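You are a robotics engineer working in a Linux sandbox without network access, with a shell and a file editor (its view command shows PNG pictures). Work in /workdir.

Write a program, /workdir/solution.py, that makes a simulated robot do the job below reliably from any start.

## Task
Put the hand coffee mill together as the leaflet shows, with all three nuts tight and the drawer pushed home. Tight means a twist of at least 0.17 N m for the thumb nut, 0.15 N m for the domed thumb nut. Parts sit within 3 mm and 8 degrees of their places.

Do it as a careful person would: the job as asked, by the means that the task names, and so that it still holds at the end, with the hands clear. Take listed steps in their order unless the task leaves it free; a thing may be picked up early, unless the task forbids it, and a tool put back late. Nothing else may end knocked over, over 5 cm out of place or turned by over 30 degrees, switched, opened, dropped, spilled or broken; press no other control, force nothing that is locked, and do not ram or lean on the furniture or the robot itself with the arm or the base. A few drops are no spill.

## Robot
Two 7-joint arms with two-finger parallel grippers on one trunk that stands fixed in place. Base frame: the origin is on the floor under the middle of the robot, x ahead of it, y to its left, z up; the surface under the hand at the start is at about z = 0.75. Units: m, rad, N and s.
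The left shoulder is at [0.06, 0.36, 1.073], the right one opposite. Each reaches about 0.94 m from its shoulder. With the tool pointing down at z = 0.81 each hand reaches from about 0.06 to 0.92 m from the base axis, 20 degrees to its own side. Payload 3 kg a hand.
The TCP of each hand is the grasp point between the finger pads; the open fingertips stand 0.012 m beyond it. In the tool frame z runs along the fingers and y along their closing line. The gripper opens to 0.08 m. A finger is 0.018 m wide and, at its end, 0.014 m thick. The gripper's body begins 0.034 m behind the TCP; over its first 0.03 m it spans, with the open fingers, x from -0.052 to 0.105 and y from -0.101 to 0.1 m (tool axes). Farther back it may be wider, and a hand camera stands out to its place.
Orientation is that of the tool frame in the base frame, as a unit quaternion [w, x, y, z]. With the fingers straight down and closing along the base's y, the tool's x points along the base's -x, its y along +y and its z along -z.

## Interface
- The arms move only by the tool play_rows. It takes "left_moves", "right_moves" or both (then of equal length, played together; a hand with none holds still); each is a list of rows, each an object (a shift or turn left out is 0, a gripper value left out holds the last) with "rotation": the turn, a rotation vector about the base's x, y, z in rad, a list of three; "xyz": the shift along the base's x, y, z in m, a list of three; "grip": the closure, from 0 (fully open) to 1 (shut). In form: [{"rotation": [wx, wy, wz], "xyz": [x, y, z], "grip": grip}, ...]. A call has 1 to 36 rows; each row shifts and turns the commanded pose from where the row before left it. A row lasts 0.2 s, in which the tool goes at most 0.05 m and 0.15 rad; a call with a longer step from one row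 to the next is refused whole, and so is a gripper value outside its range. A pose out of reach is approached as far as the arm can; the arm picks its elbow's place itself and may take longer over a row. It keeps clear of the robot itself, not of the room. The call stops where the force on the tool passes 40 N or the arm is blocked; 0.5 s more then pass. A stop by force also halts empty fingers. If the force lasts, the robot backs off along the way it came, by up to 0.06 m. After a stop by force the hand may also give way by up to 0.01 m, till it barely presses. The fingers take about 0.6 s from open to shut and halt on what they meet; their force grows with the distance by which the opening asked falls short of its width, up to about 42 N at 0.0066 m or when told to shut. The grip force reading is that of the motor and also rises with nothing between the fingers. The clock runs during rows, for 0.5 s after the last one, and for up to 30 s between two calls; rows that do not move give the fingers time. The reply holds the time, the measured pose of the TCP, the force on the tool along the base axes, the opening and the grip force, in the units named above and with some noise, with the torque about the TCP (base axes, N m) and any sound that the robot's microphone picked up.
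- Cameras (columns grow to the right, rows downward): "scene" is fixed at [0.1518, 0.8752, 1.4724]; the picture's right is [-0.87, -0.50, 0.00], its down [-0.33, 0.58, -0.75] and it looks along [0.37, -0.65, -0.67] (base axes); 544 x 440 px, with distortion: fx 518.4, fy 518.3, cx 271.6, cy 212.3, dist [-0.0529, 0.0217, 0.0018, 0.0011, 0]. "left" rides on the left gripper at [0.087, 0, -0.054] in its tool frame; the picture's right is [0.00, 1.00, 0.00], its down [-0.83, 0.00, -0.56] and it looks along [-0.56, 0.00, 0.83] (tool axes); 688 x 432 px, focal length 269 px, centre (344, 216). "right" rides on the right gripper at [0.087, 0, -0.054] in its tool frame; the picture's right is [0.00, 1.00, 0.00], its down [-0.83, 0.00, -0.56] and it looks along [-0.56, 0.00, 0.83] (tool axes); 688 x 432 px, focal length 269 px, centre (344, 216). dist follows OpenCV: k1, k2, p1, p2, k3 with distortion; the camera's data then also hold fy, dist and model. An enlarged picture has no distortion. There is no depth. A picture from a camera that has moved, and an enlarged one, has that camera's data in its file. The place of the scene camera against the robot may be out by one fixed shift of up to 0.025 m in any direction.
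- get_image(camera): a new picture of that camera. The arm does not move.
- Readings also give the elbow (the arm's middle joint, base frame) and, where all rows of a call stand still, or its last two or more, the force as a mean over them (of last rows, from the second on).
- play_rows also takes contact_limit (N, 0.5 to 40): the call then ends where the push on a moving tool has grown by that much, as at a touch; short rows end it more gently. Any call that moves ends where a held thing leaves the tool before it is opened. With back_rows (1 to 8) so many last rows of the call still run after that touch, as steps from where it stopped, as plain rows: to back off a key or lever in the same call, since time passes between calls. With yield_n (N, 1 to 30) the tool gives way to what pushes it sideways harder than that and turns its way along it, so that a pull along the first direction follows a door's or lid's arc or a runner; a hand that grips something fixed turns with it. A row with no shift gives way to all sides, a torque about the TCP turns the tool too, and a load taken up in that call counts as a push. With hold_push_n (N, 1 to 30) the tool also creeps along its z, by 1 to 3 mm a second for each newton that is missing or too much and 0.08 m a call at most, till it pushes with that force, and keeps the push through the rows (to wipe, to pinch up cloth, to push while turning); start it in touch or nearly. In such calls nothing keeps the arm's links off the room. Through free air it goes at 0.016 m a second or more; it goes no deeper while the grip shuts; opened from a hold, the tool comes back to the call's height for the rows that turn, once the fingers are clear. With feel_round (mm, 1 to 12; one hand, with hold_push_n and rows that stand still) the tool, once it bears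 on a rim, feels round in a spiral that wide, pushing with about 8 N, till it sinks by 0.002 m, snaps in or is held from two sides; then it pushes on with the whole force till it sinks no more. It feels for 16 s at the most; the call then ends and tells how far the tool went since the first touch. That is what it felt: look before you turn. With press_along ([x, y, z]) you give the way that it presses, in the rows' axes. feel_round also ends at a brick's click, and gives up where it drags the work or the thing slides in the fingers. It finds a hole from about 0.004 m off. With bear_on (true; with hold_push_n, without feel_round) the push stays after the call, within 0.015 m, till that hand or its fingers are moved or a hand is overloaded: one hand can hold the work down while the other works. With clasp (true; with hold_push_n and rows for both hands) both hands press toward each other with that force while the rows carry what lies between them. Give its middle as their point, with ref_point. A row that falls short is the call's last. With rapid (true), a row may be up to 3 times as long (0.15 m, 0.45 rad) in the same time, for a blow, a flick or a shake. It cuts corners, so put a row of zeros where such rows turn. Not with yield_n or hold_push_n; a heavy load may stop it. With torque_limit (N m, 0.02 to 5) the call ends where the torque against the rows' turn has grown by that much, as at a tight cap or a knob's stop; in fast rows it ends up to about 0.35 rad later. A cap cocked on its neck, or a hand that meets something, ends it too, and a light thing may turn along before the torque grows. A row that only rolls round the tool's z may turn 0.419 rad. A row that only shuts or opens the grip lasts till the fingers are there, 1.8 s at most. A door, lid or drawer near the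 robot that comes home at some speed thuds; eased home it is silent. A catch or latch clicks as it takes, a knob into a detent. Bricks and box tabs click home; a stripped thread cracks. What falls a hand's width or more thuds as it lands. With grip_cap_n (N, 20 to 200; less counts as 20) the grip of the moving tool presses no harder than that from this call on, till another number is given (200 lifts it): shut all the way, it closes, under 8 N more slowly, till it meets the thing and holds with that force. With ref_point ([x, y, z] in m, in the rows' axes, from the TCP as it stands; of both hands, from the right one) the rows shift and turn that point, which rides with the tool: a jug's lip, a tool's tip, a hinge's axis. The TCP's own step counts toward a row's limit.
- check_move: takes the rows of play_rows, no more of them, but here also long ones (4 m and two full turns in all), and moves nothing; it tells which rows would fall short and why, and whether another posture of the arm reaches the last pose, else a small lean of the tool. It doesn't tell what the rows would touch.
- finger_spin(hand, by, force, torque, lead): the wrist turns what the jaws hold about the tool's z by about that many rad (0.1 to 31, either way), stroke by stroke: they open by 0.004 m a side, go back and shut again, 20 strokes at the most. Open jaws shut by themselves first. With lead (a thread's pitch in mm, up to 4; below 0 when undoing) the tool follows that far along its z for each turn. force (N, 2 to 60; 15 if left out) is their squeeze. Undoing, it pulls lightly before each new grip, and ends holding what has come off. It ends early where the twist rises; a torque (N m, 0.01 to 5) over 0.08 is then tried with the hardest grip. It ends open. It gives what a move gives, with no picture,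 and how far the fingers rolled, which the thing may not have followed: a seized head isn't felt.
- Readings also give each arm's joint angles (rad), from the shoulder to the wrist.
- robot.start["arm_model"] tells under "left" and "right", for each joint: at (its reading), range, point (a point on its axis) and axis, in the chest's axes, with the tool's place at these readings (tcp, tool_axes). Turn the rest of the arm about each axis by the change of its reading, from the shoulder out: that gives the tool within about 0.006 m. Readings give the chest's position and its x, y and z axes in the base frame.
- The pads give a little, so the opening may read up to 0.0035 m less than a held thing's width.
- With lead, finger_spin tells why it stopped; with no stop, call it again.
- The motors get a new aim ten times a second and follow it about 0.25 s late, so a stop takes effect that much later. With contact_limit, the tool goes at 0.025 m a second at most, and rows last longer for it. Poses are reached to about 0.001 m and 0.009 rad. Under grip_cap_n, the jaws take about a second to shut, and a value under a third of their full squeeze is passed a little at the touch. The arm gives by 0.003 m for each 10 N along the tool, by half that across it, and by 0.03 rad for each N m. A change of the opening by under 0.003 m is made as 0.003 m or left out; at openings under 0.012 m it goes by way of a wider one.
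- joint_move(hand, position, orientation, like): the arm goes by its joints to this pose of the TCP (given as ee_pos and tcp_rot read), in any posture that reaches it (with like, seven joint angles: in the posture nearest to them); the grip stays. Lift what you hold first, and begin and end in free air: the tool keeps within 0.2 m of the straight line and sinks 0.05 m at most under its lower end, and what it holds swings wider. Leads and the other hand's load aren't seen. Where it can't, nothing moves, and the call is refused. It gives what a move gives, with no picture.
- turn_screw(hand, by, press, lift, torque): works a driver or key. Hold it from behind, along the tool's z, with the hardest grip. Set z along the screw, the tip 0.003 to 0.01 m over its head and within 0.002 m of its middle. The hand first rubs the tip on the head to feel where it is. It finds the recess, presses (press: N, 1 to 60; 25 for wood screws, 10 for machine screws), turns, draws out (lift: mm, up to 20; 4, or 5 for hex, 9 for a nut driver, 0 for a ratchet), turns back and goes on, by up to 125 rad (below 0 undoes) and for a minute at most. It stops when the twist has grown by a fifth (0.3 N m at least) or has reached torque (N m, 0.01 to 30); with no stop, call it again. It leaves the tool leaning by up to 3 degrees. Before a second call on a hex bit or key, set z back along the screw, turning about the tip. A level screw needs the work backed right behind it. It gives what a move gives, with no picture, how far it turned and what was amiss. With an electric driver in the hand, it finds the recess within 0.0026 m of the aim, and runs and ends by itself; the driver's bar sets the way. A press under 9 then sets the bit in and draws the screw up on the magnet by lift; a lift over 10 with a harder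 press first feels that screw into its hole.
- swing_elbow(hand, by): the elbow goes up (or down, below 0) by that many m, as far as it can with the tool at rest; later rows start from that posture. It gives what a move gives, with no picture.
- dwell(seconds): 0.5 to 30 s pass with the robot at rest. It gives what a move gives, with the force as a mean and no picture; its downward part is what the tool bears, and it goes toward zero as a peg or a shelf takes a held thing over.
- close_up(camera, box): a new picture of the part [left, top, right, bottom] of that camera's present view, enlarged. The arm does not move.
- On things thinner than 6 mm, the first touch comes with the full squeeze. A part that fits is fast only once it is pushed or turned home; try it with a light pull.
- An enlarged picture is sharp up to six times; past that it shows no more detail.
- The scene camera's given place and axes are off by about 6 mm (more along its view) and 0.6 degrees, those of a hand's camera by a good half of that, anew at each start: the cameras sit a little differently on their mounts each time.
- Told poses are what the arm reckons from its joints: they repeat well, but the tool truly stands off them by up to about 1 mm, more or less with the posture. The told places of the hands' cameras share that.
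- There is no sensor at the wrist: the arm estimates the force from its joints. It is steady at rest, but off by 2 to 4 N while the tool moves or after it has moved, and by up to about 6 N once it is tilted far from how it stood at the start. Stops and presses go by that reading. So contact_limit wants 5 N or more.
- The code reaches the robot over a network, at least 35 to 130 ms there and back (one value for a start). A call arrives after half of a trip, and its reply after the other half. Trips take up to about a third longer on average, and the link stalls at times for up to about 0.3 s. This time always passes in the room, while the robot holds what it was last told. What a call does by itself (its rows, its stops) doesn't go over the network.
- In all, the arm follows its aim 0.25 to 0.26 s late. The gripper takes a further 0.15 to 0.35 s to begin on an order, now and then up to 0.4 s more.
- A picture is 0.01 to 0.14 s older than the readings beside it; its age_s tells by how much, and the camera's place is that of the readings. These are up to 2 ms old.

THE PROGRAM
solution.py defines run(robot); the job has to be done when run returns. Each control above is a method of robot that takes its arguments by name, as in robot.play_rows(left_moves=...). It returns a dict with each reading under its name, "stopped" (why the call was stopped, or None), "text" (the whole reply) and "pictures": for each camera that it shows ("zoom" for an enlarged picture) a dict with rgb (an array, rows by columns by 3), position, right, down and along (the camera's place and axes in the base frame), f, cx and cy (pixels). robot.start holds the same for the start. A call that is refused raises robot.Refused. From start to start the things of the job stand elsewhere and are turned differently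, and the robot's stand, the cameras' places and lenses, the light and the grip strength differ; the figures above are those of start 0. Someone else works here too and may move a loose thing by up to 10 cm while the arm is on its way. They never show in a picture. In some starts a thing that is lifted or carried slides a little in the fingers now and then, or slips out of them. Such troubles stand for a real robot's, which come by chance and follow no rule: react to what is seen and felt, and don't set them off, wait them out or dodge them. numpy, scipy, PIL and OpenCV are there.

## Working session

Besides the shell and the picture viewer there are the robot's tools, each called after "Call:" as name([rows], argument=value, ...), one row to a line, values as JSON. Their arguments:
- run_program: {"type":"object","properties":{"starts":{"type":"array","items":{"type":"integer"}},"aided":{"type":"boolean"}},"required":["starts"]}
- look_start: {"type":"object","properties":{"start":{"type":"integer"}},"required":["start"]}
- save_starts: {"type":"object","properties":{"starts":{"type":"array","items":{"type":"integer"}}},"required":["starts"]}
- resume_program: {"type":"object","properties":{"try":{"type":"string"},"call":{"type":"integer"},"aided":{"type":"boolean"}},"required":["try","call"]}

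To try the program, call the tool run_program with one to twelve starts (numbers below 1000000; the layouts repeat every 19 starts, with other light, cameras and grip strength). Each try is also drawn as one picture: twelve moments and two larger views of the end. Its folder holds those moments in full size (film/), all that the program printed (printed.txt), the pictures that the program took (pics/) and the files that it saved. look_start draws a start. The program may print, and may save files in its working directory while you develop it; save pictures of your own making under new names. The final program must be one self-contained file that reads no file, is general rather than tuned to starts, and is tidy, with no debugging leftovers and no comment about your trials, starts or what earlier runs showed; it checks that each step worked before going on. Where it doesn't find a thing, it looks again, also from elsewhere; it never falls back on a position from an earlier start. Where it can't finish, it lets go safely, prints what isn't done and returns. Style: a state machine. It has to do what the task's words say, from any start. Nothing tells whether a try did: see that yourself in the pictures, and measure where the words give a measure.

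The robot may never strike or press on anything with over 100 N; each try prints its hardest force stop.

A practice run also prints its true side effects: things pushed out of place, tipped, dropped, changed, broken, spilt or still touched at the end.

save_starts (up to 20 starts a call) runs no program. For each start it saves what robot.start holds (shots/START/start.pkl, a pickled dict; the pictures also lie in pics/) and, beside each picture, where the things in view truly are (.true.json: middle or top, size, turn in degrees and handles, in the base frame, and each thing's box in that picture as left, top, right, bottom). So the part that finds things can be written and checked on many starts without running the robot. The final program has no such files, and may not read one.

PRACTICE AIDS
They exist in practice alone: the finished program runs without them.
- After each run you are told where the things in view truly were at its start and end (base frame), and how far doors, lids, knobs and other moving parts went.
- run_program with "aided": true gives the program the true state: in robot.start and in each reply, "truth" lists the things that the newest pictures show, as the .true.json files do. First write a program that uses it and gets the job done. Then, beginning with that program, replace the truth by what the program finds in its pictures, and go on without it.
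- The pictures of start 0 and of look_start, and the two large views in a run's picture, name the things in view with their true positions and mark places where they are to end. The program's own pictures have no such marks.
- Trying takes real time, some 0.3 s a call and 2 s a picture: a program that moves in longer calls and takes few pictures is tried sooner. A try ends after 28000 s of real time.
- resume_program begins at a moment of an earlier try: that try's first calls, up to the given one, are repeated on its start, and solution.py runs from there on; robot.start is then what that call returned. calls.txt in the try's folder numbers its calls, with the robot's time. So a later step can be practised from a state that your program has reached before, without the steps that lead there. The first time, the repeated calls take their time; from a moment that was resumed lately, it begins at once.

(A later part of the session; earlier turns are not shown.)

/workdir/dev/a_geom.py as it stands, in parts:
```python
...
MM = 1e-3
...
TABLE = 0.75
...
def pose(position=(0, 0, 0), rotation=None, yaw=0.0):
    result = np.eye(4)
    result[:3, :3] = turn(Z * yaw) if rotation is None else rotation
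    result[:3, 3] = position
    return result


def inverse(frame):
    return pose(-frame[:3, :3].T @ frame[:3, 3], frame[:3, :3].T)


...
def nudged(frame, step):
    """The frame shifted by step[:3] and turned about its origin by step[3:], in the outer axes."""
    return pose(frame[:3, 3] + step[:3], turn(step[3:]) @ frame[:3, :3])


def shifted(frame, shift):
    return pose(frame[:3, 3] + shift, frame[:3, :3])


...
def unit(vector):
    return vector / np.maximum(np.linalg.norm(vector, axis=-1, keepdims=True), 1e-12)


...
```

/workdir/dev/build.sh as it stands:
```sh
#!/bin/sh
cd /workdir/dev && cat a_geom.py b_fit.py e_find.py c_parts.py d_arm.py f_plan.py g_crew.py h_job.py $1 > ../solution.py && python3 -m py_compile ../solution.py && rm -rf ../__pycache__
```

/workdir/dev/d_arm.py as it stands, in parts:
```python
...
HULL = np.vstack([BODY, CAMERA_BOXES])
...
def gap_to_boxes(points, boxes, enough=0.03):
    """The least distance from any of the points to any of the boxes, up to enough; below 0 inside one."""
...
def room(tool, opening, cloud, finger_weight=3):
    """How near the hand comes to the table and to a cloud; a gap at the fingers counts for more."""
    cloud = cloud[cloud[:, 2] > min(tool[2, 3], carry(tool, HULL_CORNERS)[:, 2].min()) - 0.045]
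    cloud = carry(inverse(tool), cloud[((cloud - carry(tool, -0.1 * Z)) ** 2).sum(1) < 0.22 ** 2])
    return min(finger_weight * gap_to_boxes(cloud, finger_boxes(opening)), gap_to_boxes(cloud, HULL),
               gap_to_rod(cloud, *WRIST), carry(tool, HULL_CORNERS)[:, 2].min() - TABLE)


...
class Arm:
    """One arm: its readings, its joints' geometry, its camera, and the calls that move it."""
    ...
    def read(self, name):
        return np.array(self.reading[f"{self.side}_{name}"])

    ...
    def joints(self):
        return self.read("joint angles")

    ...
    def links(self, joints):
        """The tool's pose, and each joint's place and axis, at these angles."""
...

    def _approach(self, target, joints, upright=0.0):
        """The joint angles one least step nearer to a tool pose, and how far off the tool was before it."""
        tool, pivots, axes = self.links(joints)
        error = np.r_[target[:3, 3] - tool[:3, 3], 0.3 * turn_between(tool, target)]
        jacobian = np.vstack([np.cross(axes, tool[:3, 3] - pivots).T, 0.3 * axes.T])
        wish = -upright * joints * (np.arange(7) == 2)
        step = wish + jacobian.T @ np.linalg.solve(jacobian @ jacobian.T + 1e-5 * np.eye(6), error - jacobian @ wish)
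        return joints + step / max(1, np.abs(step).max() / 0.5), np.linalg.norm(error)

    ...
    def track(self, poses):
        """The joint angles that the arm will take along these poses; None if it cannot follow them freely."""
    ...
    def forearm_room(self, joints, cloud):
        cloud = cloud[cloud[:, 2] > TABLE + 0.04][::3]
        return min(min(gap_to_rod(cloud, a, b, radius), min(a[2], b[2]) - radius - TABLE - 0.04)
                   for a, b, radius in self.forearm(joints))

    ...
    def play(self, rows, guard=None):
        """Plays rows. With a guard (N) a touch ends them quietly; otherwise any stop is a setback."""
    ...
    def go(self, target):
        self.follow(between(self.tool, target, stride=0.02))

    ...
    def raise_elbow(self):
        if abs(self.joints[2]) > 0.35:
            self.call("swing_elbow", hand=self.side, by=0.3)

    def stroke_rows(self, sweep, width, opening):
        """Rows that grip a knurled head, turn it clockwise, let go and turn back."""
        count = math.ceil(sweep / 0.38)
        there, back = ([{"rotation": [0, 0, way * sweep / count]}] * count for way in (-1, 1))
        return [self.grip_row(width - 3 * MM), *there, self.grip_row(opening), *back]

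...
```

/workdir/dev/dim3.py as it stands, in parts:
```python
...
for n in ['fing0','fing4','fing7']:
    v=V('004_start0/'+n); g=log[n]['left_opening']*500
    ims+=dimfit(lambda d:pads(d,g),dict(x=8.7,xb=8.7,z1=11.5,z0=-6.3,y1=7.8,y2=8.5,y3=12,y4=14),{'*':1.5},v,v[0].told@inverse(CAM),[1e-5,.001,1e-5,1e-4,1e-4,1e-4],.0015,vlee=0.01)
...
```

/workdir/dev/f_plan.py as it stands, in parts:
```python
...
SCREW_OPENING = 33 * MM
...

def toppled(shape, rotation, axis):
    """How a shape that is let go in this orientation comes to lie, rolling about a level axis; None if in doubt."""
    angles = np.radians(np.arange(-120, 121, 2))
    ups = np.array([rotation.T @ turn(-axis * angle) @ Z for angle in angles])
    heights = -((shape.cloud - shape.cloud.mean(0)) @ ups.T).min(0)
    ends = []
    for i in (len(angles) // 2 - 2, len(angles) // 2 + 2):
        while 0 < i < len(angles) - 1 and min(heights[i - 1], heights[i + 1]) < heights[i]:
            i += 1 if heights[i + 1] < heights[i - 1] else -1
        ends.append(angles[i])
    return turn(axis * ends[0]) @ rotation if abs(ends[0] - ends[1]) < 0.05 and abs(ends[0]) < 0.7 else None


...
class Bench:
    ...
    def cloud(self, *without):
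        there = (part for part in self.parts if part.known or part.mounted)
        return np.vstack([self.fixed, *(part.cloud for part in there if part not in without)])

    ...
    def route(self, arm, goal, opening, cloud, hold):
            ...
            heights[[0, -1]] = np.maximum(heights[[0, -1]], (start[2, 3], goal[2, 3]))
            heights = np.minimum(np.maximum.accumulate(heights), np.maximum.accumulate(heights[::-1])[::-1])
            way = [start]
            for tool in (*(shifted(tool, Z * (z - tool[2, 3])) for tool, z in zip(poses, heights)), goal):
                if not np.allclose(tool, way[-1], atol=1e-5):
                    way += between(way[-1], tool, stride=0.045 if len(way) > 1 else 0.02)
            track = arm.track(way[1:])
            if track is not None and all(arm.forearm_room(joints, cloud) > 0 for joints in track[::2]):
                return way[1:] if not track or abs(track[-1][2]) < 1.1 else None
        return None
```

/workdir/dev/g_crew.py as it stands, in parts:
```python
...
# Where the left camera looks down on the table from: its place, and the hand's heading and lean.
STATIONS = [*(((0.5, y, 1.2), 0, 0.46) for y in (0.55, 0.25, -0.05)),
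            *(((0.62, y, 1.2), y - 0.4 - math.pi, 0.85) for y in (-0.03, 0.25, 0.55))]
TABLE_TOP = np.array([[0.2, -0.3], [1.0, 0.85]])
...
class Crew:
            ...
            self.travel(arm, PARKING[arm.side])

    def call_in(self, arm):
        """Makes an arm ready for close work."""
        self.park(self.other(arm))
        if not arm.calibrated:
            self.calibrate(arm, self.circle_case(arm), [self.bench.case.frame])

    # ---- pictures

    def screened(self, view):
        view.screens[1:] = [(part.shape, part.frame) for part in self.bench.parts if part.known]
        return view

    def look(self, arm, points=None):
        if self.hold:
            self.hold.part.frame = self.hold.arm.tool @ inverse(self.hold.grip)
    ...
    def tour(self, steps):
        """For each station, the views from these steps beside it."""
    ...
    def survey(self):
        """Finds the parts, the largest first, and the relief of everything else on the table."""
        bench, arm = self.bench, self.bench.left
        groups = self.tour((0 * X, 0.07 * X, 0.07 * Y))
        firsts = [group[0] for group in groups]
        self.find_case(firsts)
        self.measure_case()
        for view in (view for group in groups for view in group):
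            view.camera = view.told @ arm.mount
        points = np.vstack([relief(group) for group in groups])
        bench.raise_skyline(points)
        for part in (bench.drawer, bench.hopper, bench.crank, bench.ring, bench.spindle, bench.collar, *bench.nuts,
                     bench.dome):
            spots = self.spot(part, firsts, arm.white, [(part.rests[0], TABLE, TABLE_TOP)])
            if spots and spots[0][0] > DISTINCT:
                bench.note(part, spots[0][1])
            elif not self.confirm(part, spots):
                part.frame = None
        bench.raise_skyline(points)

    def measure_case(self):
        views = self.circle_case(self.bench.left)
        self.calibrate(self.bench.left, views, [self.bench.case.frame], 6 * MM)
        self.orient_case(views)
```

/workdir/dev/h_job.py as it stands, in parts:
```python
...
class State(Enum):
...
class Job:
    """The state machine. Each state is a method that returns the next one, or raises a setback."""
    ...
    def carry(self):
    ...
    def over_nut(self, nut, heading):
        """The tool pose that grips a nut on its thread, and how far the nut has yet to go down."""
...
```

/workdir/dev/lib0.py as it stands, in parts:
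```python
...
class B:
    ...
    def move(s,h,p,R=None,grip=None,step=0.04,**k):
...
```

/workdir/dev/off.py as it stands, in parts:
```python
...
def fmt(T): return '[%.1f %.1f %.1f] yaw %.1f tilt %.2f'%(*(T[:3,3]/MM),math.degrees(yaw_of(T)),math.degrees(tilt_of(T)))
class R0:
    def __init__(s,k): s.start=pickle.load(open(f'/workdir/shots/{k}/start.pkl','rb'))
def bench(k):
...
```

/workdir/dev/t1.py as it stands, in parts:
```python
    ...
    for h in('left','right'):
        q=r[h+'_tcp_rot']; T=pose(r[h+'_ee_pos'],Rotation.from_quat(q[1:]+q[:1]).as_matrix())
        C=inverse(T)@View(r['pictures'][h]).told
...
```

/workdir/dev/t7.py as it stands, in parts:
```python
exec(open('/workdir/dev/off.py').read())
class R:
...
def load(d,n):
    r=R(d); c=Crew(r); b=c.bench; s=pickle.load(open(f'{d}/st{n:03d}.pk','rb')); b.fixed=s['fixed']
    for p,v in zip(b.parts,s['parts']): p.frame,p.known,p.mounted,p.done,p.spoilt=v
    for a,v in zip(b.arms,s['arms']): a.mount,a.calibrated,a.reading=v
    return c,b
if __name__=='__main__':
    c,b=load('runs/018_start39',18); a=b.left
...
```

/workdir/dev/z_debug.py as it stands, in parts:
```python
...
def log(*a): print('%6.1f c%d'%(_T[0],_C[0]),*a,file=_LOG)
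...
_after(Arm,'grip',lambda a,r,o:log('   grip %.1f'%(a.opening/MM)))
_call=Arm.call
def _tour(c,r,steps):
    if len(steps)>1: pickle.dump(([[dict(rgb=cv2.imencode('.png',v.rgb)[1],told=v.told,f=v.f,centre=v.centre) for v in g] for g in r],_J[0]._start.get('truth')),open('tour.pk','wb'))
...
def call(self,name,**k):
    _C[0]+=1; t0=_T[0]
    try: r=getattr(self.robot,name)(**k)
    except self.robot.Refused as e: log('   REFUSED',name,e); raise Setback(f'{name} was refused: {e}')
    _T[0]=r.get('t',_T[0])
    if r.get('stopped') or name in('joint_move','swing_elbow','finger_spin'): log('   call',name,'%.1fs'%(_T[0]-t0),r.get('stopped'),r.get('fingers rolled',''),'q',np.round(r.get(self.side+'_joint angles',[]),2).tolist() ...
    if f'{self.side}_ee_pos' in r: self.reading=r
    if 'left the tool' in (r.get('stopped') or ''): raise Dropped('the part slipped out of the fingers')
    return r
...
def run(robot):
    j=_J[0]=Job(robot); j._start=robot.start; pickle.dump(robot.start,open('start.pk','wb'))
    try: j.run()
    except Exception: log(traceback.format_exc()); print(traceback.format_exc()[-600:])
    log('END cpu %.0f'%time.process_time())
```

```bash
cd /workdir; python3 - <<'E'
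import re
p='dev/g_crew.py'; s=open(p).read()
s=s.replace('''STATIONS = [*(((0.5, y, 1.2), 0, 0.46) for y in (0.55, 0.25, -0.05)),
            *(((0.62, y, 1.2), y - 0.4 - math.pi, 0.85) for y in (-0.03, 0.25, 0.55))]''','''STATIONS = [*(((0.5, y, 1.2), 0, 0.46) for y in (0.55, 0.27, 0)),
            *(((0.75, y, 1.2), 0.9 * y - 3.1, 0.6) for y in (0, 0.28, 0.56))]''')
s=s.replace("self.tour((0 * X, 0.07 * X, 0.07 * Y))","self.tour((0 * X, -0.07 * X, 0.07 * Y))")
open(p,'w').write(s)
p='dev/d_arm.py'; s=open(p).read()
s=s.replace('''    def _approach(self''','''    def droop(self, joints):
        """By what angle the elbow has swung from its highest place round the line from shoulder to wrist."""
        shoulder, elbow, wrist = self.links(joints)[1][[0, 3, 4]]
        return math.acos(np.clip(unit(np.cross(wrist - shoulder, Z)) @ unit(np.cross(wrist - shoulder, elbow - shoulder)), -1, 1))

    def _approach(self''')
s=s.replace("if abs(self.joints[2]) > 0.35:","if self.droop(self.joints) > 0.35:")
open(p,'w').write(s)
p='dev/f_plan.py'; s=open(p).read()
s=s.replace("abs(track[-1][2]) < 1.1","arm.droop(track[-1]) < 0.9")
open(p,'w').write(s)
E
cat > dev/mock.py <<'E'
exec(open('/workdir/dev/off.py').read())
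import traceback
class Mock:
    class Refused(Exception): pass
    def __init__(s,k):
        s.start=pickle.load(open(f'/workdir/shots/{k}/start.pkl','rb')); s.r={k:v for k,v in s.start.items() if k!='pictures'}; s.t=0; s.n=0; s.block=0; s.pics=0; s.jm=0; s.se=0
        s.A={n:Arm(s,n) for n in('left','right')}; s.q={n:a.joints for n,a in s.A.items()}; s.o={n:.08 for n in s.A}; s.watch=None
    def reply(s,**k):
        s.n+=1
        for n,a in s.A.items():
            T=a.links(s.q[n])[0]; x,y,z,w=Rotation.from_matrix(T[:3,:3]).as_quat()
            s.r.update({n+'_ee_pos':T[:3,3],n+'_tcp_rot':[w,x,y,z],n+'_joint angles':s.q[n],n+'_opening':s.o[n]})
        return dict(s.r,stopped=None,**k)
    def play_rows(s,left_moves=None,right_moves=None,contact_limit=None,**kw):
        n='left' if left_moves else 'right'; rows=left_moves or right_moves; a=s.A[n]; T=a.links(s.q[n])[0]; assert 0<len(rows)<=36
        for r in rows:
            d,w=np.array(r.get('xyz',[0,0,0.])),np.array(r.get('rotation',[0,0,0.]))
            if np.linalg.norm(d)>.05 or np.linalg.norm(w)>(.419 if np.linalg.norm(np.cross(w,T[:3,2]))<.02 else .15): raise s.Refused('row too long %s %s'%(d,w))
            T=nudged(T,np.r_[d,w]); s.t+=.2
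            for _ in range(4): s.q[n]=np.clip(a._approach(T,s.q[n])[0],*a.limits.T)
            if 'grip' in r:
                o=.08*(1-r['grip']); s.t+=.6
                if o>s.block: s.block=0
                s.o[n]=max(o,s.block)
            if s.watch: s.watch(n,a.links(s.q[n])[0],s.q[n])
        s.t+=.6; return s.reply()
    def joint_move(s,hand,position,orientation,like):
        s.jm+=1; s.t+=2; q0=s.q[hand]; s.q[hand]=np.array(like)
        for u in np.linspace(0,1,12):
            q=q0+(s.q[hand]-q0)*u
            if s.watch: s.watch(hand,s.A[hand].links(q)[0],q)
        return s.reply()
    def swing_elbow(s,hand,by):
        a=s.A[hand]; T=a.links(s.q[hand])[0]; s.se+=1; s.t+=1.2
        for _ in range(12): s.q[hand]=a._approach(T,s.q[hand],.3)[0]
        return s.reply()
def dry(k,verbose=False):
    B=bench(k); m=Mock(k); j=Job(m); b=j.bench; c=j.crew; near={}
    b.fixed=B.fixed
    for p,q in zip(b.parts,B.parts):
        p.frame,p.known=q.frame,q.known
        if not p.known: p.frame,p.known=pose((.36,.1+.06*b.parts.index(p),TABLE)),True
    def look(arm,points=None): m.pics+=1; return 1
    Arm.look=look; c.screened=lambda v:v
    def cal(arm,views,*a): arm.calibrated=True; assert len(views)>1; near['views '+arm.side]=len(views)
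    c.calibrate=cal; c.orient_case=lambda v:0
    def survey(): c.tour((0*X,-.07*X,.07*Y)); c.measure_case()
    c.survey=survey
    c.sight=lambda arm,*a:bool(c.look(arm)); c.sight_case=lambda arm:c.look(arm); c.sight_square=lambda arm:c.look(arm)
    g=j.grasp
    def grasp():
        og=Arm.grip
        def gr(a,o):
            if o==0: m.block=j.move.hold.width
            og(a,o)
        Arm.grip=gr
        try: return g()
        finally: Arm.grip=og
    j.grasp=grasp
    def rd(nut,h,sw):
        a=b.left; t=j.over_nut(nut,h)[0]; a.go(t); q=a.joints; a.play(a.stroke_rows(sw,.025,SCREW_OPENING)); assert np.abs(a.joints-q).max()<.05,'stroke hits a limit'; nut.frame=shifted(nut.frame,-Z*nut.rest_of_way*MM); m.t+=nut.rest_of_way*6.28/sw*4.7
    j.run_down=rd
    def watch(n,T,q):
        a=m.A[n]; o='right' if n=='left' else 'left'; O=m.A[o]; oc=O.cloud(O.links(m.q[o])[0],m.q[o],m.o[o])
        own=j.move.hold.part if j.move else None
        for tag,cl in(('things',b.cloud(own,j.step)),('arm',oc)):
            d=min(room(T,m.o[n],cl,1) if tag=='things' else gap_to_boxes(carry(inverse(T),cl),HULL),a.forearm_room(q,cl))
            if d<(.001 if tag=='things' else .015): key=(tag,j.step.name,S[0],n); near[key]=min(near.get(key,1),round(d*1000))
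    m.watch=watch; S=['']
    for st in State:
        if st is not State.END:
            def w(f=getattr(j,st.name.lower()),nm=st.name):
                S[0]=nm
                if verbose: print('%5.0f'%m.t,nm,j.step.name,m.q['left'].round(1))
                try: return f()
                except Setback as e:
                    print('   in',nm,[x.name for x in traceback.extract_tb(e.__traceback__)][1:],fmt(b.left.tool),m.q['left'].round(1)); raise
            setattr(j,st.name.lower(),w)
    t0=time.time(); j.run(); print('== %d: %.0f s, %d calls, %d pics, %d jm, %d se, cpu %.0f'%(k,m.t,m.n,m.pics,m.jm,m.se,time.time()-t0),near,flush=True); return j,m
if __name__=='__main__':
    SETBACKS_A_STEP=2
    for k in map(int,sys.argv[1:]): dry(k,len(sys.argv)==2)
E
OMP_NUM_THREADS=1 timeout 500 python3 dev/mock.py 1 2>&1 | tail -70
```

```text
    0 SURVEY case [-0.3 -0.8 -0.1  2.8 -0.   1.2 -0.3]
   70 PLAN case [ 0.   0.9  0.1  0.9 -0.1  1.3 -2.9]
   70 GRASP case [ 0.   0.9  0.1  0.9 -0.1  1.3 -2.9]
   77 CARRY case [-0.   0.7  0.1  1.6 -0.1  0.8 -3. ]
   79 SET_DOWN case [ 0.   0.6  0.1  1.8 -0.1  0.8 -3. ]
   83 PLAN case [ 0.   0.6  0.1  1.8 -0.1  0.8 -3.1]
   83 PLAN case [ 0.   0.6  0.1  1.8 -0.1  0.8 -3.1]
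   83 GRASP spindle [ 0.   0.6  0.1  1.8 -0.1  0.8 -3.1]
   90 CARRY spindle [ 0.1  0.4  0.2  2.2 -0.1  0.6 -2.9]
   94 SEAT spindle [ 0.2  0.5  0.   1.7 -0.   0.9 -1.7]
  101 CHECK spindle [ 0.2  0.5  0.   1.7 -0.   0.9 -1.7]
  101 PLAN spindle [ 0.2  0.5  0.   1.7 -0.   0.9 -1.7]
  101 GRASP ring burr [ 0.2  0.5  0.   1.7 -0.   0.9 -1.7]
  111 CARRY ring burr [ 0.3  0.6 -0.3  2.  -0.2  1.3 -0.4]
  116 SEAT ring burr [ 0.5  0.3 -0.3  2.   1.4  0.6  1.2]
  126 CHECK ring burr [ 0.5  0.3 -0.3  2.   1.4  0.6  1.2]
  126 PLAN ring burr [ 0.5  0.3 -0.3  2.   1.4  0.6  1.2]
  126 GRASP hopper [ 0.5  0.3 -0.3  2.   1.4  0.6  1.2]
  136 CARRY hopper [ 0.1  0.6 -0.4  1.9  0.4  0.7 -0.5]
  140 SEAT hopper [ 0.4  0.4 -0.2  1.7  0.1  1.  -0.7]
  150 CHECK hopper [ 0.4  0.4 -0.2  1.7  0.1  1.  -0.7]
  150 PLAN hopper [ 0.4  0.4 -0.2  1.7  0.1  1.  -0.7]
  150 GRASP first thumb nut [ 0.4  0.4 -0.2  1.7  0.1  1.  -0.7]
  158 CARRY first thumb nut [ 0.3  0.5 -0.2  2.3  0.2  0.4 -0.9]
  161 SEAT first thumb nut [ 0.7  0.5 -0.3  2.   0.2  0.7  0.3]
  165 CHECK first thumb nut [ 0.7  0.4 -0.4  2.   0.2  0.8  0.3]
  165 PLAN first thumb nut [ 0.7  0.4 -0.4  2.   0.2  0.8  0.3]
  165 TIGHTEN first thumb nut [ 0.7  0.4 -0.4  2.   0.2  0.8  0.3]
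  290 PLAN first thumb nut [ 0.9  0.5 -0.6  2.   0.4  0.8  1.6]
  290 GRASP second thumb nut [ 0.9  0.5 -0.6  2.   0.4  0.8  1.6]
  299 CARRY second thumb nut [ 0.4  0.5 -0.5  2.3  0.6  0.5  0.8]
  306 SEAT second thumb nut [-0.1  0.8  0.3  1.5 -0.2  0.9 -2.7]
  311 CHECK second thumb nut [-0.1  0.7  0.3  1.5 -0.2  1.  -2.7]
  311 PLAN second thumb nut [-0.1  0.7  0.3  1.5 -0.2  1.  -2.7]
  311 TIGHTEN second thumb nut [-0.1  0.7  0.3  1.5 -0.2  1.  -2.7]
  436 PLAN second thumb nut [ 0.1  0.7  0.1  1.5 -0.   1.  -1.5]
  436 GRASP collar [ 0.1  0.7  0.1  1.5 -0.   1.  -1.5]
  444 CARRY collar [-0.3  0.7  0.2  1.9 -0.2  0.6 -2.9]
  448 SEAT collar [-0.   0.5  0.3  1.8 -0.2  0.9 -2.2]
  453 CHECK collar [-0.   0.5  0.3  1.7 -0.2  0.9 -2.2]
  453 PLAN collar [-0.   0.5  0.3  1.7 -0.2  0.9 -2.2]
  453 GRASP crank [-0.   0.5  0.3  1.7 -0.2  0.9 -2.2]
  461 CARRY crank [ 0.3  1.   0.2  1.2 -0.3  0.9 -1.9]
  466 SET_DOWN crank [-0.2  0.2  0.2  2.8 -0.2  0.2 -2.2]
  471 PLAN crank [-0.2  0.1  0.3  2.8 -0.1  0.3 -2.3]
  471 GRASP crank [-0.2  0.1  0.3  2.8 -0.1  0.3 -2.3]
  478 CARRY crank [-0.3  0.4  0.3  2.6 -0.4  0.3 -2.9]
  481 SEAT crank [-0.2  0.5  0.4  1.9 -0.2  0.9 -2.9]
  487 CHECK crank [-0.2  0.4  0.5  1.8 -0.2  0.9 -2.9]
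  487 PLAN crank [-0.2  0.4  0.5  1.8 -0.2  0.9 -2.9]
  487 GRASP domed nut [-0.2  0.4  0.5  1.8 -0.2  0.9 -2.9]
  500 CARRY domed nut [ 0.4  0.5 -0.1  2.3 -0.8  0.1  1.4]
  505 SEAT domed nut [-0.4  0.6  0.6  1.8 -0.   0.9 -1.5]
  509 CHECK domed nut [-0.4  0.5  0.6  1.8  0.   0.9 -1.5]
  509 PLAN domed nut [-0.4  0.5  0.6  1.8  0.   0.9 -1.5]
  509 TIGHTEN domed nut [-0.4  0.5  0.6  1.8  0.   0.9 -1.5]
  684 PLAN domed nut [ 0.1  0.4  0.1  1.7 -0.1  1.  -0.8]
  684 GRASP drawer [ 0.1  0.4  0.1  1.7 -0.1  1.  -0.8]
  699 CARRY drawer [ 0.   0.7  0.5  1.9 -0.2  0.9 -2.5]
  703 SEAT drawer [-0.3  0.7  0.2  1.8  0.2  0.7 -2. ]
  711 CHECK drawer [-0.3  0.6  0.3  1.9  0.2  0.7 -2. ]
  711 PLAN drawer [-0.3  0.6  0.3  1.9  0.2  0.7 -2. ]
  711 PUSH drawer [-0.3  0.6  0.3  1.9  0.2  0.7 -2. ]
  718 PLAN drawer [-0.4  0.8  0.3  1.6  0.3  0.9 -2. ]
  718 LEAVE drawer [-0.4  0.8  0.3  1.6  0.3  0.9 -2. ]
The mill is put together.
== 1: 722 s, 167 calls, 117 pics, 1 jm, 2 se, cpu 38 {'views left': 4}
```

```bash
cd /workdir; python3 - <<'E'
p='dev/z_debug.py'; s=open(p).read()
s=s.replace("_call=Arm.call\n","""_follow=Arm.follow
def follow(a,poses,*x,**k):
    tr=a.track(poses) if len(poses)>6 else None; _follow(a,poses,*x,**k)
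    if tr and (np.abs(tr[-1]-a.joints).max()>.3): log('   track',tr[-1].round(2),'real',a.joints.round(2))
Arm.follow=follow
_call=Arm.call
""")
open(p,'w').write(s)
E
dev/build.sh z_debug.py; (OMP_NUM_THREADS=1 nohup python3 dev/mock.py 0 2 3 4 5 6 7 8 9 10 11 12 13 14 15 16 17 18 > mock.txt 2>&1 &)
```

```text
(no output)
```

Call:
run_program(starts=[39,40,41,42], aided=true)

```text
start 39: the program ran to its end; ended at 437 s after 274 calls; force stops 0; side effects: none; picture: runs/019_start39/film.png
truly, at the start (base frame, m): mill case middle [0.762, 0.296, 0.802], turned -173.0 degrees; burr spindle middle [0.595, 0.226, 0.808], turned 99.0 degrees; ring burr middle [0.505, 0.415, 0.765], turned 16.0 degrees; hopper middle [0.659, 0.554, 0.777], turned 93.0 degrees; thrust collar middle [0.67, 0.421, 0.754], turned 147.0 degrees; crank middle [0.773, 0.014, 0.769], turned 175.0 degrees; grounds drawer middle [0.533, 0.049, 0.771], turned 93.0 degrees; thumb nut middle [0.58, 0.327, 0.759], turned 117.0 degrees; thumb nut middle [0.576, 0.43, 0.759], turned 60.0 degrees; domed thumb nut middle [0.565, 0.161, 0.76], turned -77.0 degrees; vanilla syrup middle [0.678, -0.115, 0.816], turned -84.0 degrees; mint syrup middle [0.608, -0.19, 0.816], turned -87.0 degrees; cherry syrup middle [0.768, -0.195, 0.816], turned -98.0 degrees
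truly, at the end (base frame, m): mill case middle [0.734, 0.265, 0.802], turned 157.0 degrees; burr spindle middle [0.734, 0.265, 0.862], turned 106.0 degrees; ring burr middle [0.471, 0.409, 0.765], turned -174.0 degrees; hopper middle [0.659, 0.554, 0.777], turned 93.0 degrees; thrust collar middle [0.67, 0.421, 0.754], turned 147.0 degrees; crank middle [0.773, 0.014, 0.769], turned 175.0 degrees; grounds drawer middle [0.533, 0.049, 0.771], turned 93.0 degrees; thumb nut middle [0.58, 0.327, 0.759], turned 117.0 degrees; thumb nut middle [0.576, 0.43, 0.759], turned 60.0 degrees; domed thumb nut middle [0.565, 0.161, 0.76], turned -77.0 degrees
ring burr: the ring burr does not sit in the fingers as it should
ring burr: the ring burr does not sit in the fingers as it should
ring burr: the ring burr does not sit in the fingers as it should
ring burr: the part slipped out of the fingers
ring burr: the ring burr does not sit in the fingers as it should
ring burr: the part slipped out of the fingers
ring burr: the ring burr does not sit in the fingers as it should
ring burr: the ring burr does not sit in the fingers as it should
ring burr: the ring burr does not sit in the fingers as it should
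ring burr: the part slipped out of the fingers
Not done: ring burr, hopper, first thumb nut, second thumb nut, collar, crank, domed nut, drawer.

start 40: the program ran to its end; ended at 498 s after 339 calls; force stops 0; side effects: none; picture: runs/019_start40/film.png
truly, at the start (base frame, m): mill case middle [0.657, 0.207, 0.802], turned -170.0 degrees; burr spindle middle [0.522, 0.324, 0.808], turned -53.0 degrees; ring burr middle [0.606, 0.408, 0.765], turned 15.0 degrees; hopper middle [0.667, 0.592, 0.777], turned 137.0 degrees; thrust collar middle [0.683, 0.371, 0.754], turned 58.0 degrees; crank middle [0.429, 0.275, 0.769], turned -64.0 degrees; grounds drawer middle [0.849, -0.067, 0.771], turned -55.0 degrees; thumb nut middle [0.673, 0.05, 0.759], turned 152.0 degrees; thumb nut middle [0.471, 0.05, 0.759], turned 157.0 degrees; domed thumb nut middle [0.604, -0.068, 0.76], turned 22.0 degrees; vanilla syrup middle [0.628, -0.165, 0.816], turned -84.0 degrees; mint syrup middle [0.558, -0.24, 0.816], turned -87.0 degrees; cherry syrup middle [0.718, -0.245, 0.816], turned -98.0 degrees; syrup stand middle [0.613, -0.43, 0.767], turned -90.0 degrees
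truly, at the end (base frame, m): mill case middle [0.658, 0.207, 0.802], turned 175.0 degrees; burr spindle middle [0.658, 0.207, 0.862], turned -58.0 degrees; ring burr middle [0.381, -0.1, 0.765], turned -4.0 degrees; hopper middle [0.667, 0.592, 0.777], turned 137.0 degrees; thrust collar middle [0.683, 0.371, 0.754], turned 58.0 degrees; crank middle [0.429, 0.275, 0.769], turned -64.0 degrees; grounds drawer middle [0.849, -0.067, 0.771], turned -55.0 degrees; thumb nut middle [0.673, 0.05, 0.759], turned 152.0 degrees; thumb nut middle [0.471, 0.05, 0.759], turned 157.0 degrees; domed thumb nut middle [0.604, -0.068, 0.76], turned 22.0 degrees
ring burr: the part slipped out of the fingers
ring burr: the ring burr does not sit in the fingers as it should
ring burr: the ring burr does not sit in the fingers as it should
ring burr: the ring burr does not sit in the fingers as it should
ring burr: the ring burr does not sit in the fingers as it should
ring burr: the part slipped out of the fingers
ring burr: the ring burr does not sit in the fingers as it should
ring burr: the ring burr does not sit in the fingers as it should
ring burr: the ring burr does not sit in the fingers as it should
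ring burr: the ring burr does not sit in the fingers as it should
Not done: ring burr, hopper, first thumb nut, second thumb nut, collar, crank, domed nut, drawer.

start 41: the program ran to its end; ended at 387 s after 289 calls; force stops 0; side effects: none; picture: runs/019_start41/film.png
truly, at the start (base frame, m): mill case middle [0.664, 0.262, 0.802], turned -85.0 degrees; burr spindle middle [0.655, 0.105, 0.808], turned -68.0 degrees; ring burr middle [0.533, 0.33, 0.765], turned -1.0 degrees; hopper middle [0.692, 0.539, 0.777], turned 176.0 degrees; thrust collar middle [0.766, 0.393, 0.754], turned 95.0 degrees; crank middle [0.72, 0.065, 0.769], turned -95.0 degrees; grounds drawer middle [0.492, 0.065, 0.771], turned -1.0 degrees; thumb nut middle [0.666, -0.007, 0.759], turned 155.0 degrees; thumb nut middle [0.785, 0.035, 0.759], turned 41.0 degrees; domed thumb nut middle [0.573, 0.389, 0.76], turned 84.0 degrees; mint syrup middle [0.558, -0.24, 0.816], turned -87.0 degrees; vanilla syrup middle [0.628, -0.165, 0.816], turned -84.0 degrees; cherry syrup middle [0.718, -0.245, 0.816], turned -98.0 degrees
truly, at the end (base frame, m): mill case middle [0.604, 0.232, 0.802], turned -55.0 degrees; burr spindle middle [0.421, 0.478, 0.808], turned -64.0 degrees; ring burr middle [0.533, 0.33, 0.765], turned -1.0 degrees; hopper middle [0.692, 0.539, 0.777], turned 176.0 degrees; thrust collar middle [0.766, 0.393, 0.754], turned 95.0 degrees; crank middle [0.72, 0.065, 0.769], turned -95.0 degrees; grounds drawer middle [0.492, 0.065, 0.771], turned -1.0 degrees; thumb nut middle [0.666, -0.007, 0.759], turned 155.0 degrees; thumb nut middle [0.785, 0.035, 0.759], turned 41.0 degrees; domed thumb nut middle [0.573, 0.389, 0.76], turned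 84.0 degrees
spindle: the spindle does not sit in the fingers as it should
spindle: the spindle does not sit in the fingers as it should
spindle: the spindle does not sit in the fingers as it should
spindle: the spindle does not sit in the fingers as it should
spindle: the spindle does not sit in the fingers as it should
spindle: the spindle does not sit in the fingers as it should
spindle: the spindle does not sit in the fingers as it should
spindle: the spindle does not sit in the fingers as it should
spindle: the spindle does not sit in the fingers as it should
spindle: the spindle does not sit in the fingers as it should
Not done: spindle, ring burr, hopper, first thumb nut, second thumb nut, collar, crank, domed nut, drawer.

start 42: the program ran to its end; ended at 696 s after 272 calls; force stops 0; side effects: none; picture: runs/019_start42/film.png
truly, at the start (base frame, m): mill case middle [0.695, 0.292, 0.802], turned 57.0 degrees; burr spindle middle [0.626, 0.599, 0.808], turned 93.0 degrees; ring burr middle [0.5, 0.31, 0.765], turned -161.0 degrees; hopper middle [0.429, 0.484, 0.777], turned 103.0 degrees; thrust collar middle [0.529, 0.22, 0.754], turned -83.0 degrees; crank middle [0.621, 0.076, 0.769], turned 99.0 degrees; grounds drawer middle [0.472, 0.026, 0.771], turned 129.0 degrees; thumb nut middle [0.775, 0.089, 0.759], turned -76.0 degrees; thumb nut middle [0.725, 0.097, 0.759], turned 93.0 degrees; domed thumb nut middle [0.464, 0.207, 0.76], turned -128.0 degrees; vanilla syrup middle [0.628, -0.165, 0.816], turned -84.0 degrees; mint syrup middle [0.558, -0.24, 0.816], turned -87.0 degrees; cherry syrup middle [0.718, -0.245, 0.816], turned -98.0 degrees
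truly, at the end (base frame, m): mill case middle [0.695, 0.293, 0.802], turned -18.0 degrees; burr spindle middle [0.695, 0.293, 0.862], turned 76.0 degrees; ring burr middle [0.5, 0.31, 0.765], turned -161.0 degrees; hopper middle [0.429, 0.484, 0.777], turned 103.0 degrees; thrust collar middle [0.529, 0.22, 0.754], turned -83.0 degrees; crank middle [0.621, 0.076, 0.769], turned 99.0 degrees; grounds drawer middle [0.472, 0.026, 0.771], turned 129.0 degrees; thumb nut middle [0.775, 0.089, 0.759], turned -76.0 degrees; thumb nut middle [0.725, 0.097, 0.759], turned 93.0 degrees; domed thumb nut middle [0.464, 0.207, 0.76], turned -128.0 degrees
spindle: the spindle does not sit in the fingers as it should
ring burr: the ring burr is nowhere to be seen
ring burr: the ring burr is nowhere to be seen
ring burr: the ring burr is nowhere to be seen
ring burr: the ring burr is nowhere to be seen
ring burr: the ring burr is nowhere to be seen
ring burr: the left arm fell short
ring burr: the left arm fell short
ring burr: the ring burr is nowhere to be seen
ring burr: the ring burr is nowhere to be seen
ring burr: the ring burr is nowhere to be seen
Not done: ring burr, hopper, first thumb nut, second thumb nut, collar, crank, domed nut, drawer.
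```

```bash
cd /workdir; cut -c1-230 runs/019_start39/log.txt | head -90; cat mock.txt | cut -c1-260
```

```text
   0.0 c0 SURVEY case
   5.6 c2    call swing_elbow 1.1s None  q [0.04, -0.86, -0.25, 2.58, -0.19, 1.41, -0.09]
  45.9 c38    spot case 0.12 [760.6 293.8 751.3] y7.2 t0.1 | 0.10 [764.6 263.8 751.8] y96.9 t0.1 | 0.09 [769.4 293.4 750.4] y6.5 t0.2 tint [[0.26, -0.05], [0.39, -0.1]]
  45.9 c38    calib left [ 0.95 -2.72  3.23] [ 0.0013  0.0031 -0.0029] met 0.75 [763.7 295.5 750.8] y6.6 t0.0
  45.9 c38    orient [763.7 295.5 750.8] y-173.4 t0.0 tops [np.float64(0.75), np.float64(0.66)] fronts [49, -29, -13, 0]
  69.5 c47    calib left [ 0.79 -3.09  3.81] [-0.0003  0.003  -0.0033] met 0.78 [763.5 295.7 750.1] y-173.4 t0.0
  69.5 c47    orient [763.5 295.7 750.1] y6.6 t0.0 tops [np.float64(0.78), np.float64(0.67)] fronts [7, -6, 6, -4]
  69.5 c47    spot drawer 0.51 [579.1 51.4 750.5] y92.7 t0.1 | 0.31 [469.0 46.2 750.8] y-87.4 t0.1 | 0.28 [444.2 44.6 750.4] y-87.1 t0.1 tint [[0.39, -0.31], [0.34, -0.2]]
  69.5 c47    spot hopper 0.34 [659.9 554.3 750.8] y92.7 t0.1 | 0.06 [643.9 570.0 749.5] y87.0 t0.0 | 0.00 [710.6 -175.6 748.8] y134.5 t0.0 tint [[0.37, -1.22], [0.32, -1.32]]
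  69.5 c47    spot crank 0.54 [817.4 10.3 750.8] y174.6 t0.0 | 0.15 [283.6 47.2 749.7] y90.3 t0.0 | 0.14 [875.9 509.4 748.2] y-88.8 t0.0 tint [[-0.06, 0.11], [-0.02, 0.12]]
  69.5 c47    spot ring burr 0.35 [506.3 415.2 750.5] y16.1 t0.1 | 0.28 [506.2 415.2 750.5] y55.2 t0.0 | 0.28 [506.3 415.2 750.5] y117.2 t0.0 tint [[-0.06, 0.0], [0.04, 0.05]]
  69.5 c47    spot spindle 0.48 [595.9 225.9 749.7] y0.0 t0.1 | 0.11 [636.4 -69.4 750.4] y0.0 t0.0 | 0.06 [1001.2 21.3 750.7] y0.0 t0.0 tint [[-0.01, -0.02], [-0.01, -0.02]]
  69.5 c47    spot collar 0.43 [670.6 420.6 750.9] y0.0 t0.0 | 0.02 [1014.8 281.2 749.1] y0.0 t0.0 | 0.02 [1013.3 389.0 751.2] y-0.0 t0.0 tint [[0.83, -0.25], [0.76, -0.22]]
  69.5 c47    spot first thumb nut 0.51 [580.8 326.9 750.8] y0.0 t0.0 | 0.43 [576.9 429.6 750.7] y0.0 t0.0 | 0.10 [963.4 336.8 748.8] y0.0 t0.0 tint [[0.15, -0.48], [0.15, -0.42]]
  69.5 c47    spot second thumb nut 0.43 [576.9 429.6 750.7] y0.0 t0.0 | 0.10 [963.4 336.8 748.8] y0.0 t0.0 | 0.08 [907.7 159.6 751.5] y-0.0 t0.0 tint [[0.23, -0.67], [0.24, -0.67]]
  69.5 c47    spot domed nut 0.40 [566.5 161.2 750.3] y0.0 t0.0 | 0.16 [650.7 -158.4 750.0] y-0.0 t0.0 | 0.16 [651.5 -263.1 751.6] y-0.0 t0.0 tint [[-0.01, -0.01], [-0.04, 0.05]]
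  69.5 c47 PLAN case
  69.5 c47   move left case at [763.5 295.7 750.1] y6.6 t0.0 h0.1>-0.4 lean -0.00>0.00 to [733.5 265.7 750.1] y-23.4 t0.0 cpu 6.1
  69.5 c47 GRASP case
 105.2 c49    fit d000 sight case met 0.82 d [-0.8 -0.1  0.1] [-0.1 -0.1 -0. ] [762.7 295.6 750.3] y6.6 t0.1
 107.6 c51    feel short -0.8 F [0.4, 0.9, 0.4] side [ 0.6  0.3 -0.7]
 111.6 c55    grip 49.7
 112.4 c57    fit d001 sight case met 0.73 d [-0.5  0.2  0.7] [ 0.  -0.1  0.1] [762.4 295.3 754.7] y6.6 t0.8
 112.4 c57 CARRY case
 115.7 c58 SET_DOWN case
 115.7 c59    fit d002 sight case met 0.79 d [ 0.6  0.3 -0.4] [ 0.  -0.1  0.1] [734.1 266.7 768.6] y-23.3 t0.7
 119.3 c63    feel short 1.3 F [0.0, 0.5, -3.7] side [-0.2 -0.5  1.3]
 120.5 c64    grip 60.5
 121.6 c66    fit d003 sight case met 0.83 d [ 0.5 -0.4  0.8] [-0.1 -0.1 -0.1] [734.6 265.6 750.8] y-23.4 t0.1
 121.6 c66 PLAN case
 121.6 c66 PLAN case
 121.6 c66   move left spindle at [595.9 225.9 749.7] y0.0 t0.1 h-3.1>-3.0 lean -0.00>0.00 fit cpu 0.3
 121.6 c66 GRASP spindle
 127.6 c68    fit d004 sight spindle met 0.79 d [0.6 0.4 0.3] [ 0.1 -0.   0. ] rel [-111.1 -90.9 -0.6] y23.4 t0.1
 130.1 c70    feel short 0.2 F [0.2, 0.5, 1.8] side [-0.1 -0.5  0.2]
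 133.6 c74    grip 9.9
 134.5 c76    fit d005 sight spindle met 0.80 d [-0.5  1.1 -0.5] [0.1 0.1 0. ] rel [-111.8 -90.7 18.8] y23.4 t0.2
 134.5 c76 CARRY spindle
 137.5 c77 SEAT spindle
 137.5 c78    fit d006 sight spindle met 0.84 d [ 0.5 -0.4  1.3] [-0.2  0.4  0. ] rel [0.2 -0.3 111.0] y30.0 t0.6
 137.5 c79    fit d007 sight_case case met 0.76 d [ 0.5 -0.1  0.5] [ 0.1 -0.  -0.1] [735.1 265.5 750.5] y-23.5 t0.1
 142.2 c83    feel short 0.1 F [0.4, 0.1, -2.5] side [0.7 1.1 0.1]
 142.2 c84    fit d008 sight spindle met 0.75 d [-0.1 -0.1 -0.2] [-0.1  0.3  0. ] rel [-0.3 1.5 70.9] y30.1 t0.6
 142.2 c85    fit d009 sight_case case met 0.70 d [ 0.2 -0.   0.5] [ 0.1 -0.  -0.2] [735.3 265.5 750.5] y-23.7 t0.1
 146.1 c89    feel short 1.0 F [-1.5, 1.5, 1.7] side [-0.1 -0.2  1. ]
 147.3 c90    grip 18.9
 149.2 c92 CHECK spindle
 149.2 c93    fit d010 sight_case case met 0.85 d [-0.1 -0.2  0.2] [ 0.1 -0.   0.2] [735.2 265.4 750.2] y-23.4 t0.1
 149.2 c94    fit d011 sight spindle met 0.84 d [0.3 0.4 0.6] [ 0.1  0.5 -0. ] rel [0.3 0.1 54.7] y29.8 t0.5
 149.2 c94 PLAN spindle
 149.2 c94   move left ring burr at [506.3 415.2 750.5] y16.1 t0.1 h-0.5>1.9 lean 0.80>0.80 fit cpu 0.2
 149.2 c94 GRASP ring burr
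 155.8 c96    fit d012 sight ring met 0.70 d [-0.2  0.1 -0.2] [-0.  -0.   0.2] [506.1 415.4 750.2] y16.3 t0.1
 158.3 c98    feel short 0.5 F [1.4, 1.8, 0.6] side [-0.   0.   0.5]
 162.6 c102    grip 45.3
 163.5 c104    fit d013 sight ring met 0.72 d [-0.3 -0.2  0.5] [-0.8 -0.  -0.1] [505.5 415.5 770.4] y16.1 t0.8
 163.5 c104 CARRY ring burr
 168.8 c105 SEAT ring burr
 168.8 c106    fit d014 sight ring met 0.00 d [0. 0. 0.] [0. 0. 0.] rel [1.1 -0.9 178.1] y179.9 t0.2
 168.8 c106    fit d015 sight ring met 0.00 d [0. 0. 0.] [0. 0. 0.] rel [1.1 -0.9 178.1] y179.9 t0.2
 168.8 c106   SETBACK the ring burr does not sit in the fingers as it should
 168.8 c106 RECOVER ring burr
 169.7 c107 CARRY ring burr
 174.1 c108 SET_DOWN ring burr
 174.1 c109    fit d016 sight ring met 0.00 d [0. 0. 0.] [0. 0. 0.] [399.8 420.1 764.3] y156.7 t0.5
 174.1 c109    fit d017 sight ring met 0.00 d [0. 0. 0.] [0. 0. 0.] [399.8 420.1 764.3] y156.7 t0.5
 175.8 c110    call play_rows 1.7s stopped in row 4 (left hand): the force on the tool changed by as much as was asked; the commanded pose now lies on the row's line, as far along as the tool got  q [-0.17, 0.28, -0.27, 2.68, 1.37
 175.8 c110    feel short 4.2 F [1.6, -3.1, -1.3] side [0.5 0.2 4.2]
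 176.8 c111    grip 56.1
 178.0 c113    fit d018 sight ring met 0.66 d [ 0.8 -0.8  0. ] [ 0.  -0.   0.2] [401.1 419.6 750.0] y156.7 t0.0
 178.0 c113 PLAN ring burr
 178.0 c113   move left ring burr at [401.1 419.6 750.0] y156.7 t0.0 h-1.2>1.9 lean 0.80>0.80 fit cpu 0.2
 178.0 c113 GRASP ring burr
 184.0 c115    fit d019 sight ring met 0.68 d [ 0.  -0.6  0. ] [-0.1 -0.  -0. ] [401.1 419.0 750.1] y156.7 t0.1
 186.4 c117    feel short -0.3 F [-0.6, 2.1, 0.8] side [-0.1  0.3 -0.3]
 189.9 c121    grip 45.3
 190.8 c123    fit d020 sight ring met 0.73 d [ 0.2 -0.2 -0.6] [-0.8  0.1 -0.1] [400.4 419.0 769.9] y156.6 t1.0
 190.8 c123 CARRY ring burr
 197.2 c124 SEAT ring burr
 197.2 c125    fit d021 sight ring met 0.00 d [0. 0. 0.] [0. 0. 0.] rel [0.3 -0.5 177.8] y-0.3 t0.2
 197.2 c125    fit d022 sight ring met 0.00 d [0. 0. 0.] [0. 0. 0.] rel [0.3 -0.5 177.8] y-0.3 t0.2
 197.2 c125   SETBACK the ring burr does not sit in the fingers as it should
 197.2 c125 RECOVER ring burr
 198.1 c126 CARRY ring burr
 202.5 c127 SET_DOWN ring burr
 202.5 c128    fit d023 sight ring met 0.00 d [0. 0. 0.] [0. 0. 0.] [400.2 419.9 764.6] y-23.5 t0.3
 202.5 c128    fit d024 sight ring met 0.00 d [0. 0. 0.] [0. 0. 0.] [400.2 419.9 764.6] y-23.5 t0.3
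 204.3 c129    call play_rows 1.8s stopped in row 4 (left hand): the force on the tool changed by as much as was asked; the commanded pose now lies on the row's line, as far along as the tool got  q [-0.2, 0.3, -0.24, 2.67, 1.38, 
 204.3 c129    feel short 1.1 F [0.9, -1.8, -0.8] side [0.8 0.1 1.1]
 205.3 c130    grip 56.1
   in GRASP ['grasp', 'grasp', 'call_in', 'circle_case', 'look_from', 'travel'] [350.0 550.0 1150.0] yaw 180.0 tilt 180.00 [-0.4 -0.7 -0.1  2.5 -0.1  1.3 -0.5]
drawer: the right arm finds no way
   in GRASP ['grasp', 'grasp', 'call_in', 'circle_case', 'look_from', 'travel'] [350.0 550.0 1150.0] yaw 180.0 tilt 180.00 [-0.4 -0.7 -0.1  2.5 -0.1  1.3 -0.5]
drawer: the right arm finds no way
Not done: drawer.
== 0: 751 s, 147 calls, 110 pics, 0 jm, 4 se, cpu 25 {'views left': 4, ('things', 'domed nut', 'GRASP', 'left'): -11, ('things', 'domed nut', 'CARRY', 'left'): -11}
   in GRASP ['grasp', 'grasp', 'call_in', 'circle_case', 'look_from', 'travel'] [350.0 550.0 1150.0] yaw 180.0 tilt 180.00 [-0.6 -0.7 -0.   2.5 -0.   1.3 -0.6]
drawer: the right arm finds no way
   in GRASP ['grasp', 'grasp', 'call_in', 'circle_case', 'look_from', 'travel'] [350.0 550.0 1150.0] yaw 180.0 tilt 180.00 [-0.6 -0.7 -0.   2.5 -0.   1.3 -0.6]
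drawer: the right arm finds no way
Not done: drawer.
== 2: 757 s, 140 calls, 101 pics, 0 jm, 1 se, cpu 21 {'views left': 4}
   in TIGHTEN ['tighten', 'travel'] [568.7 252.2 1113.1] yaw 94.3 tilt 180.00 [ 0.2 -0.1 -0.   2.1  0.   1.2 -1.3]
domed nut: the left arm finds no way
Traceback (most recent call last):
  File "/workdir/dev/mock.py", line 82, in <module>
    for k in map(int,sys.argv[1:]): dry(k,len(sys.argv)==2)
                                    ~~~^^^^^^^^^^^^^^^^^^^^
  File "/workdir/dev/mock.py", line 79, in dry
    t0=time.time(); j.run(); print('== %d: %.0f s, %d calls, %d pics, %d jm, %d se, cpu %.0f'%(k,m.t,m.n,m.pics,m.jm,m.se,time.time()-t0),near,flush=True); return j,m
                    ~~~~~^^
  File "h_job", line 43, in run
    def look(arm,points=None): m.pics+=1; return 1
                        ^^^^^^^^^^^^^^^^^^^^^^^^^^
  File "/workdir/dev/mock.py", line 75, in w
    try: return f()
                ~^^
  File "h_job", line 289, in tighten
  File "g_crew", line 71, in travel
    if st is not State.END:
  File "d_arm", line 228, in follow
IndexError: list index out of range
```

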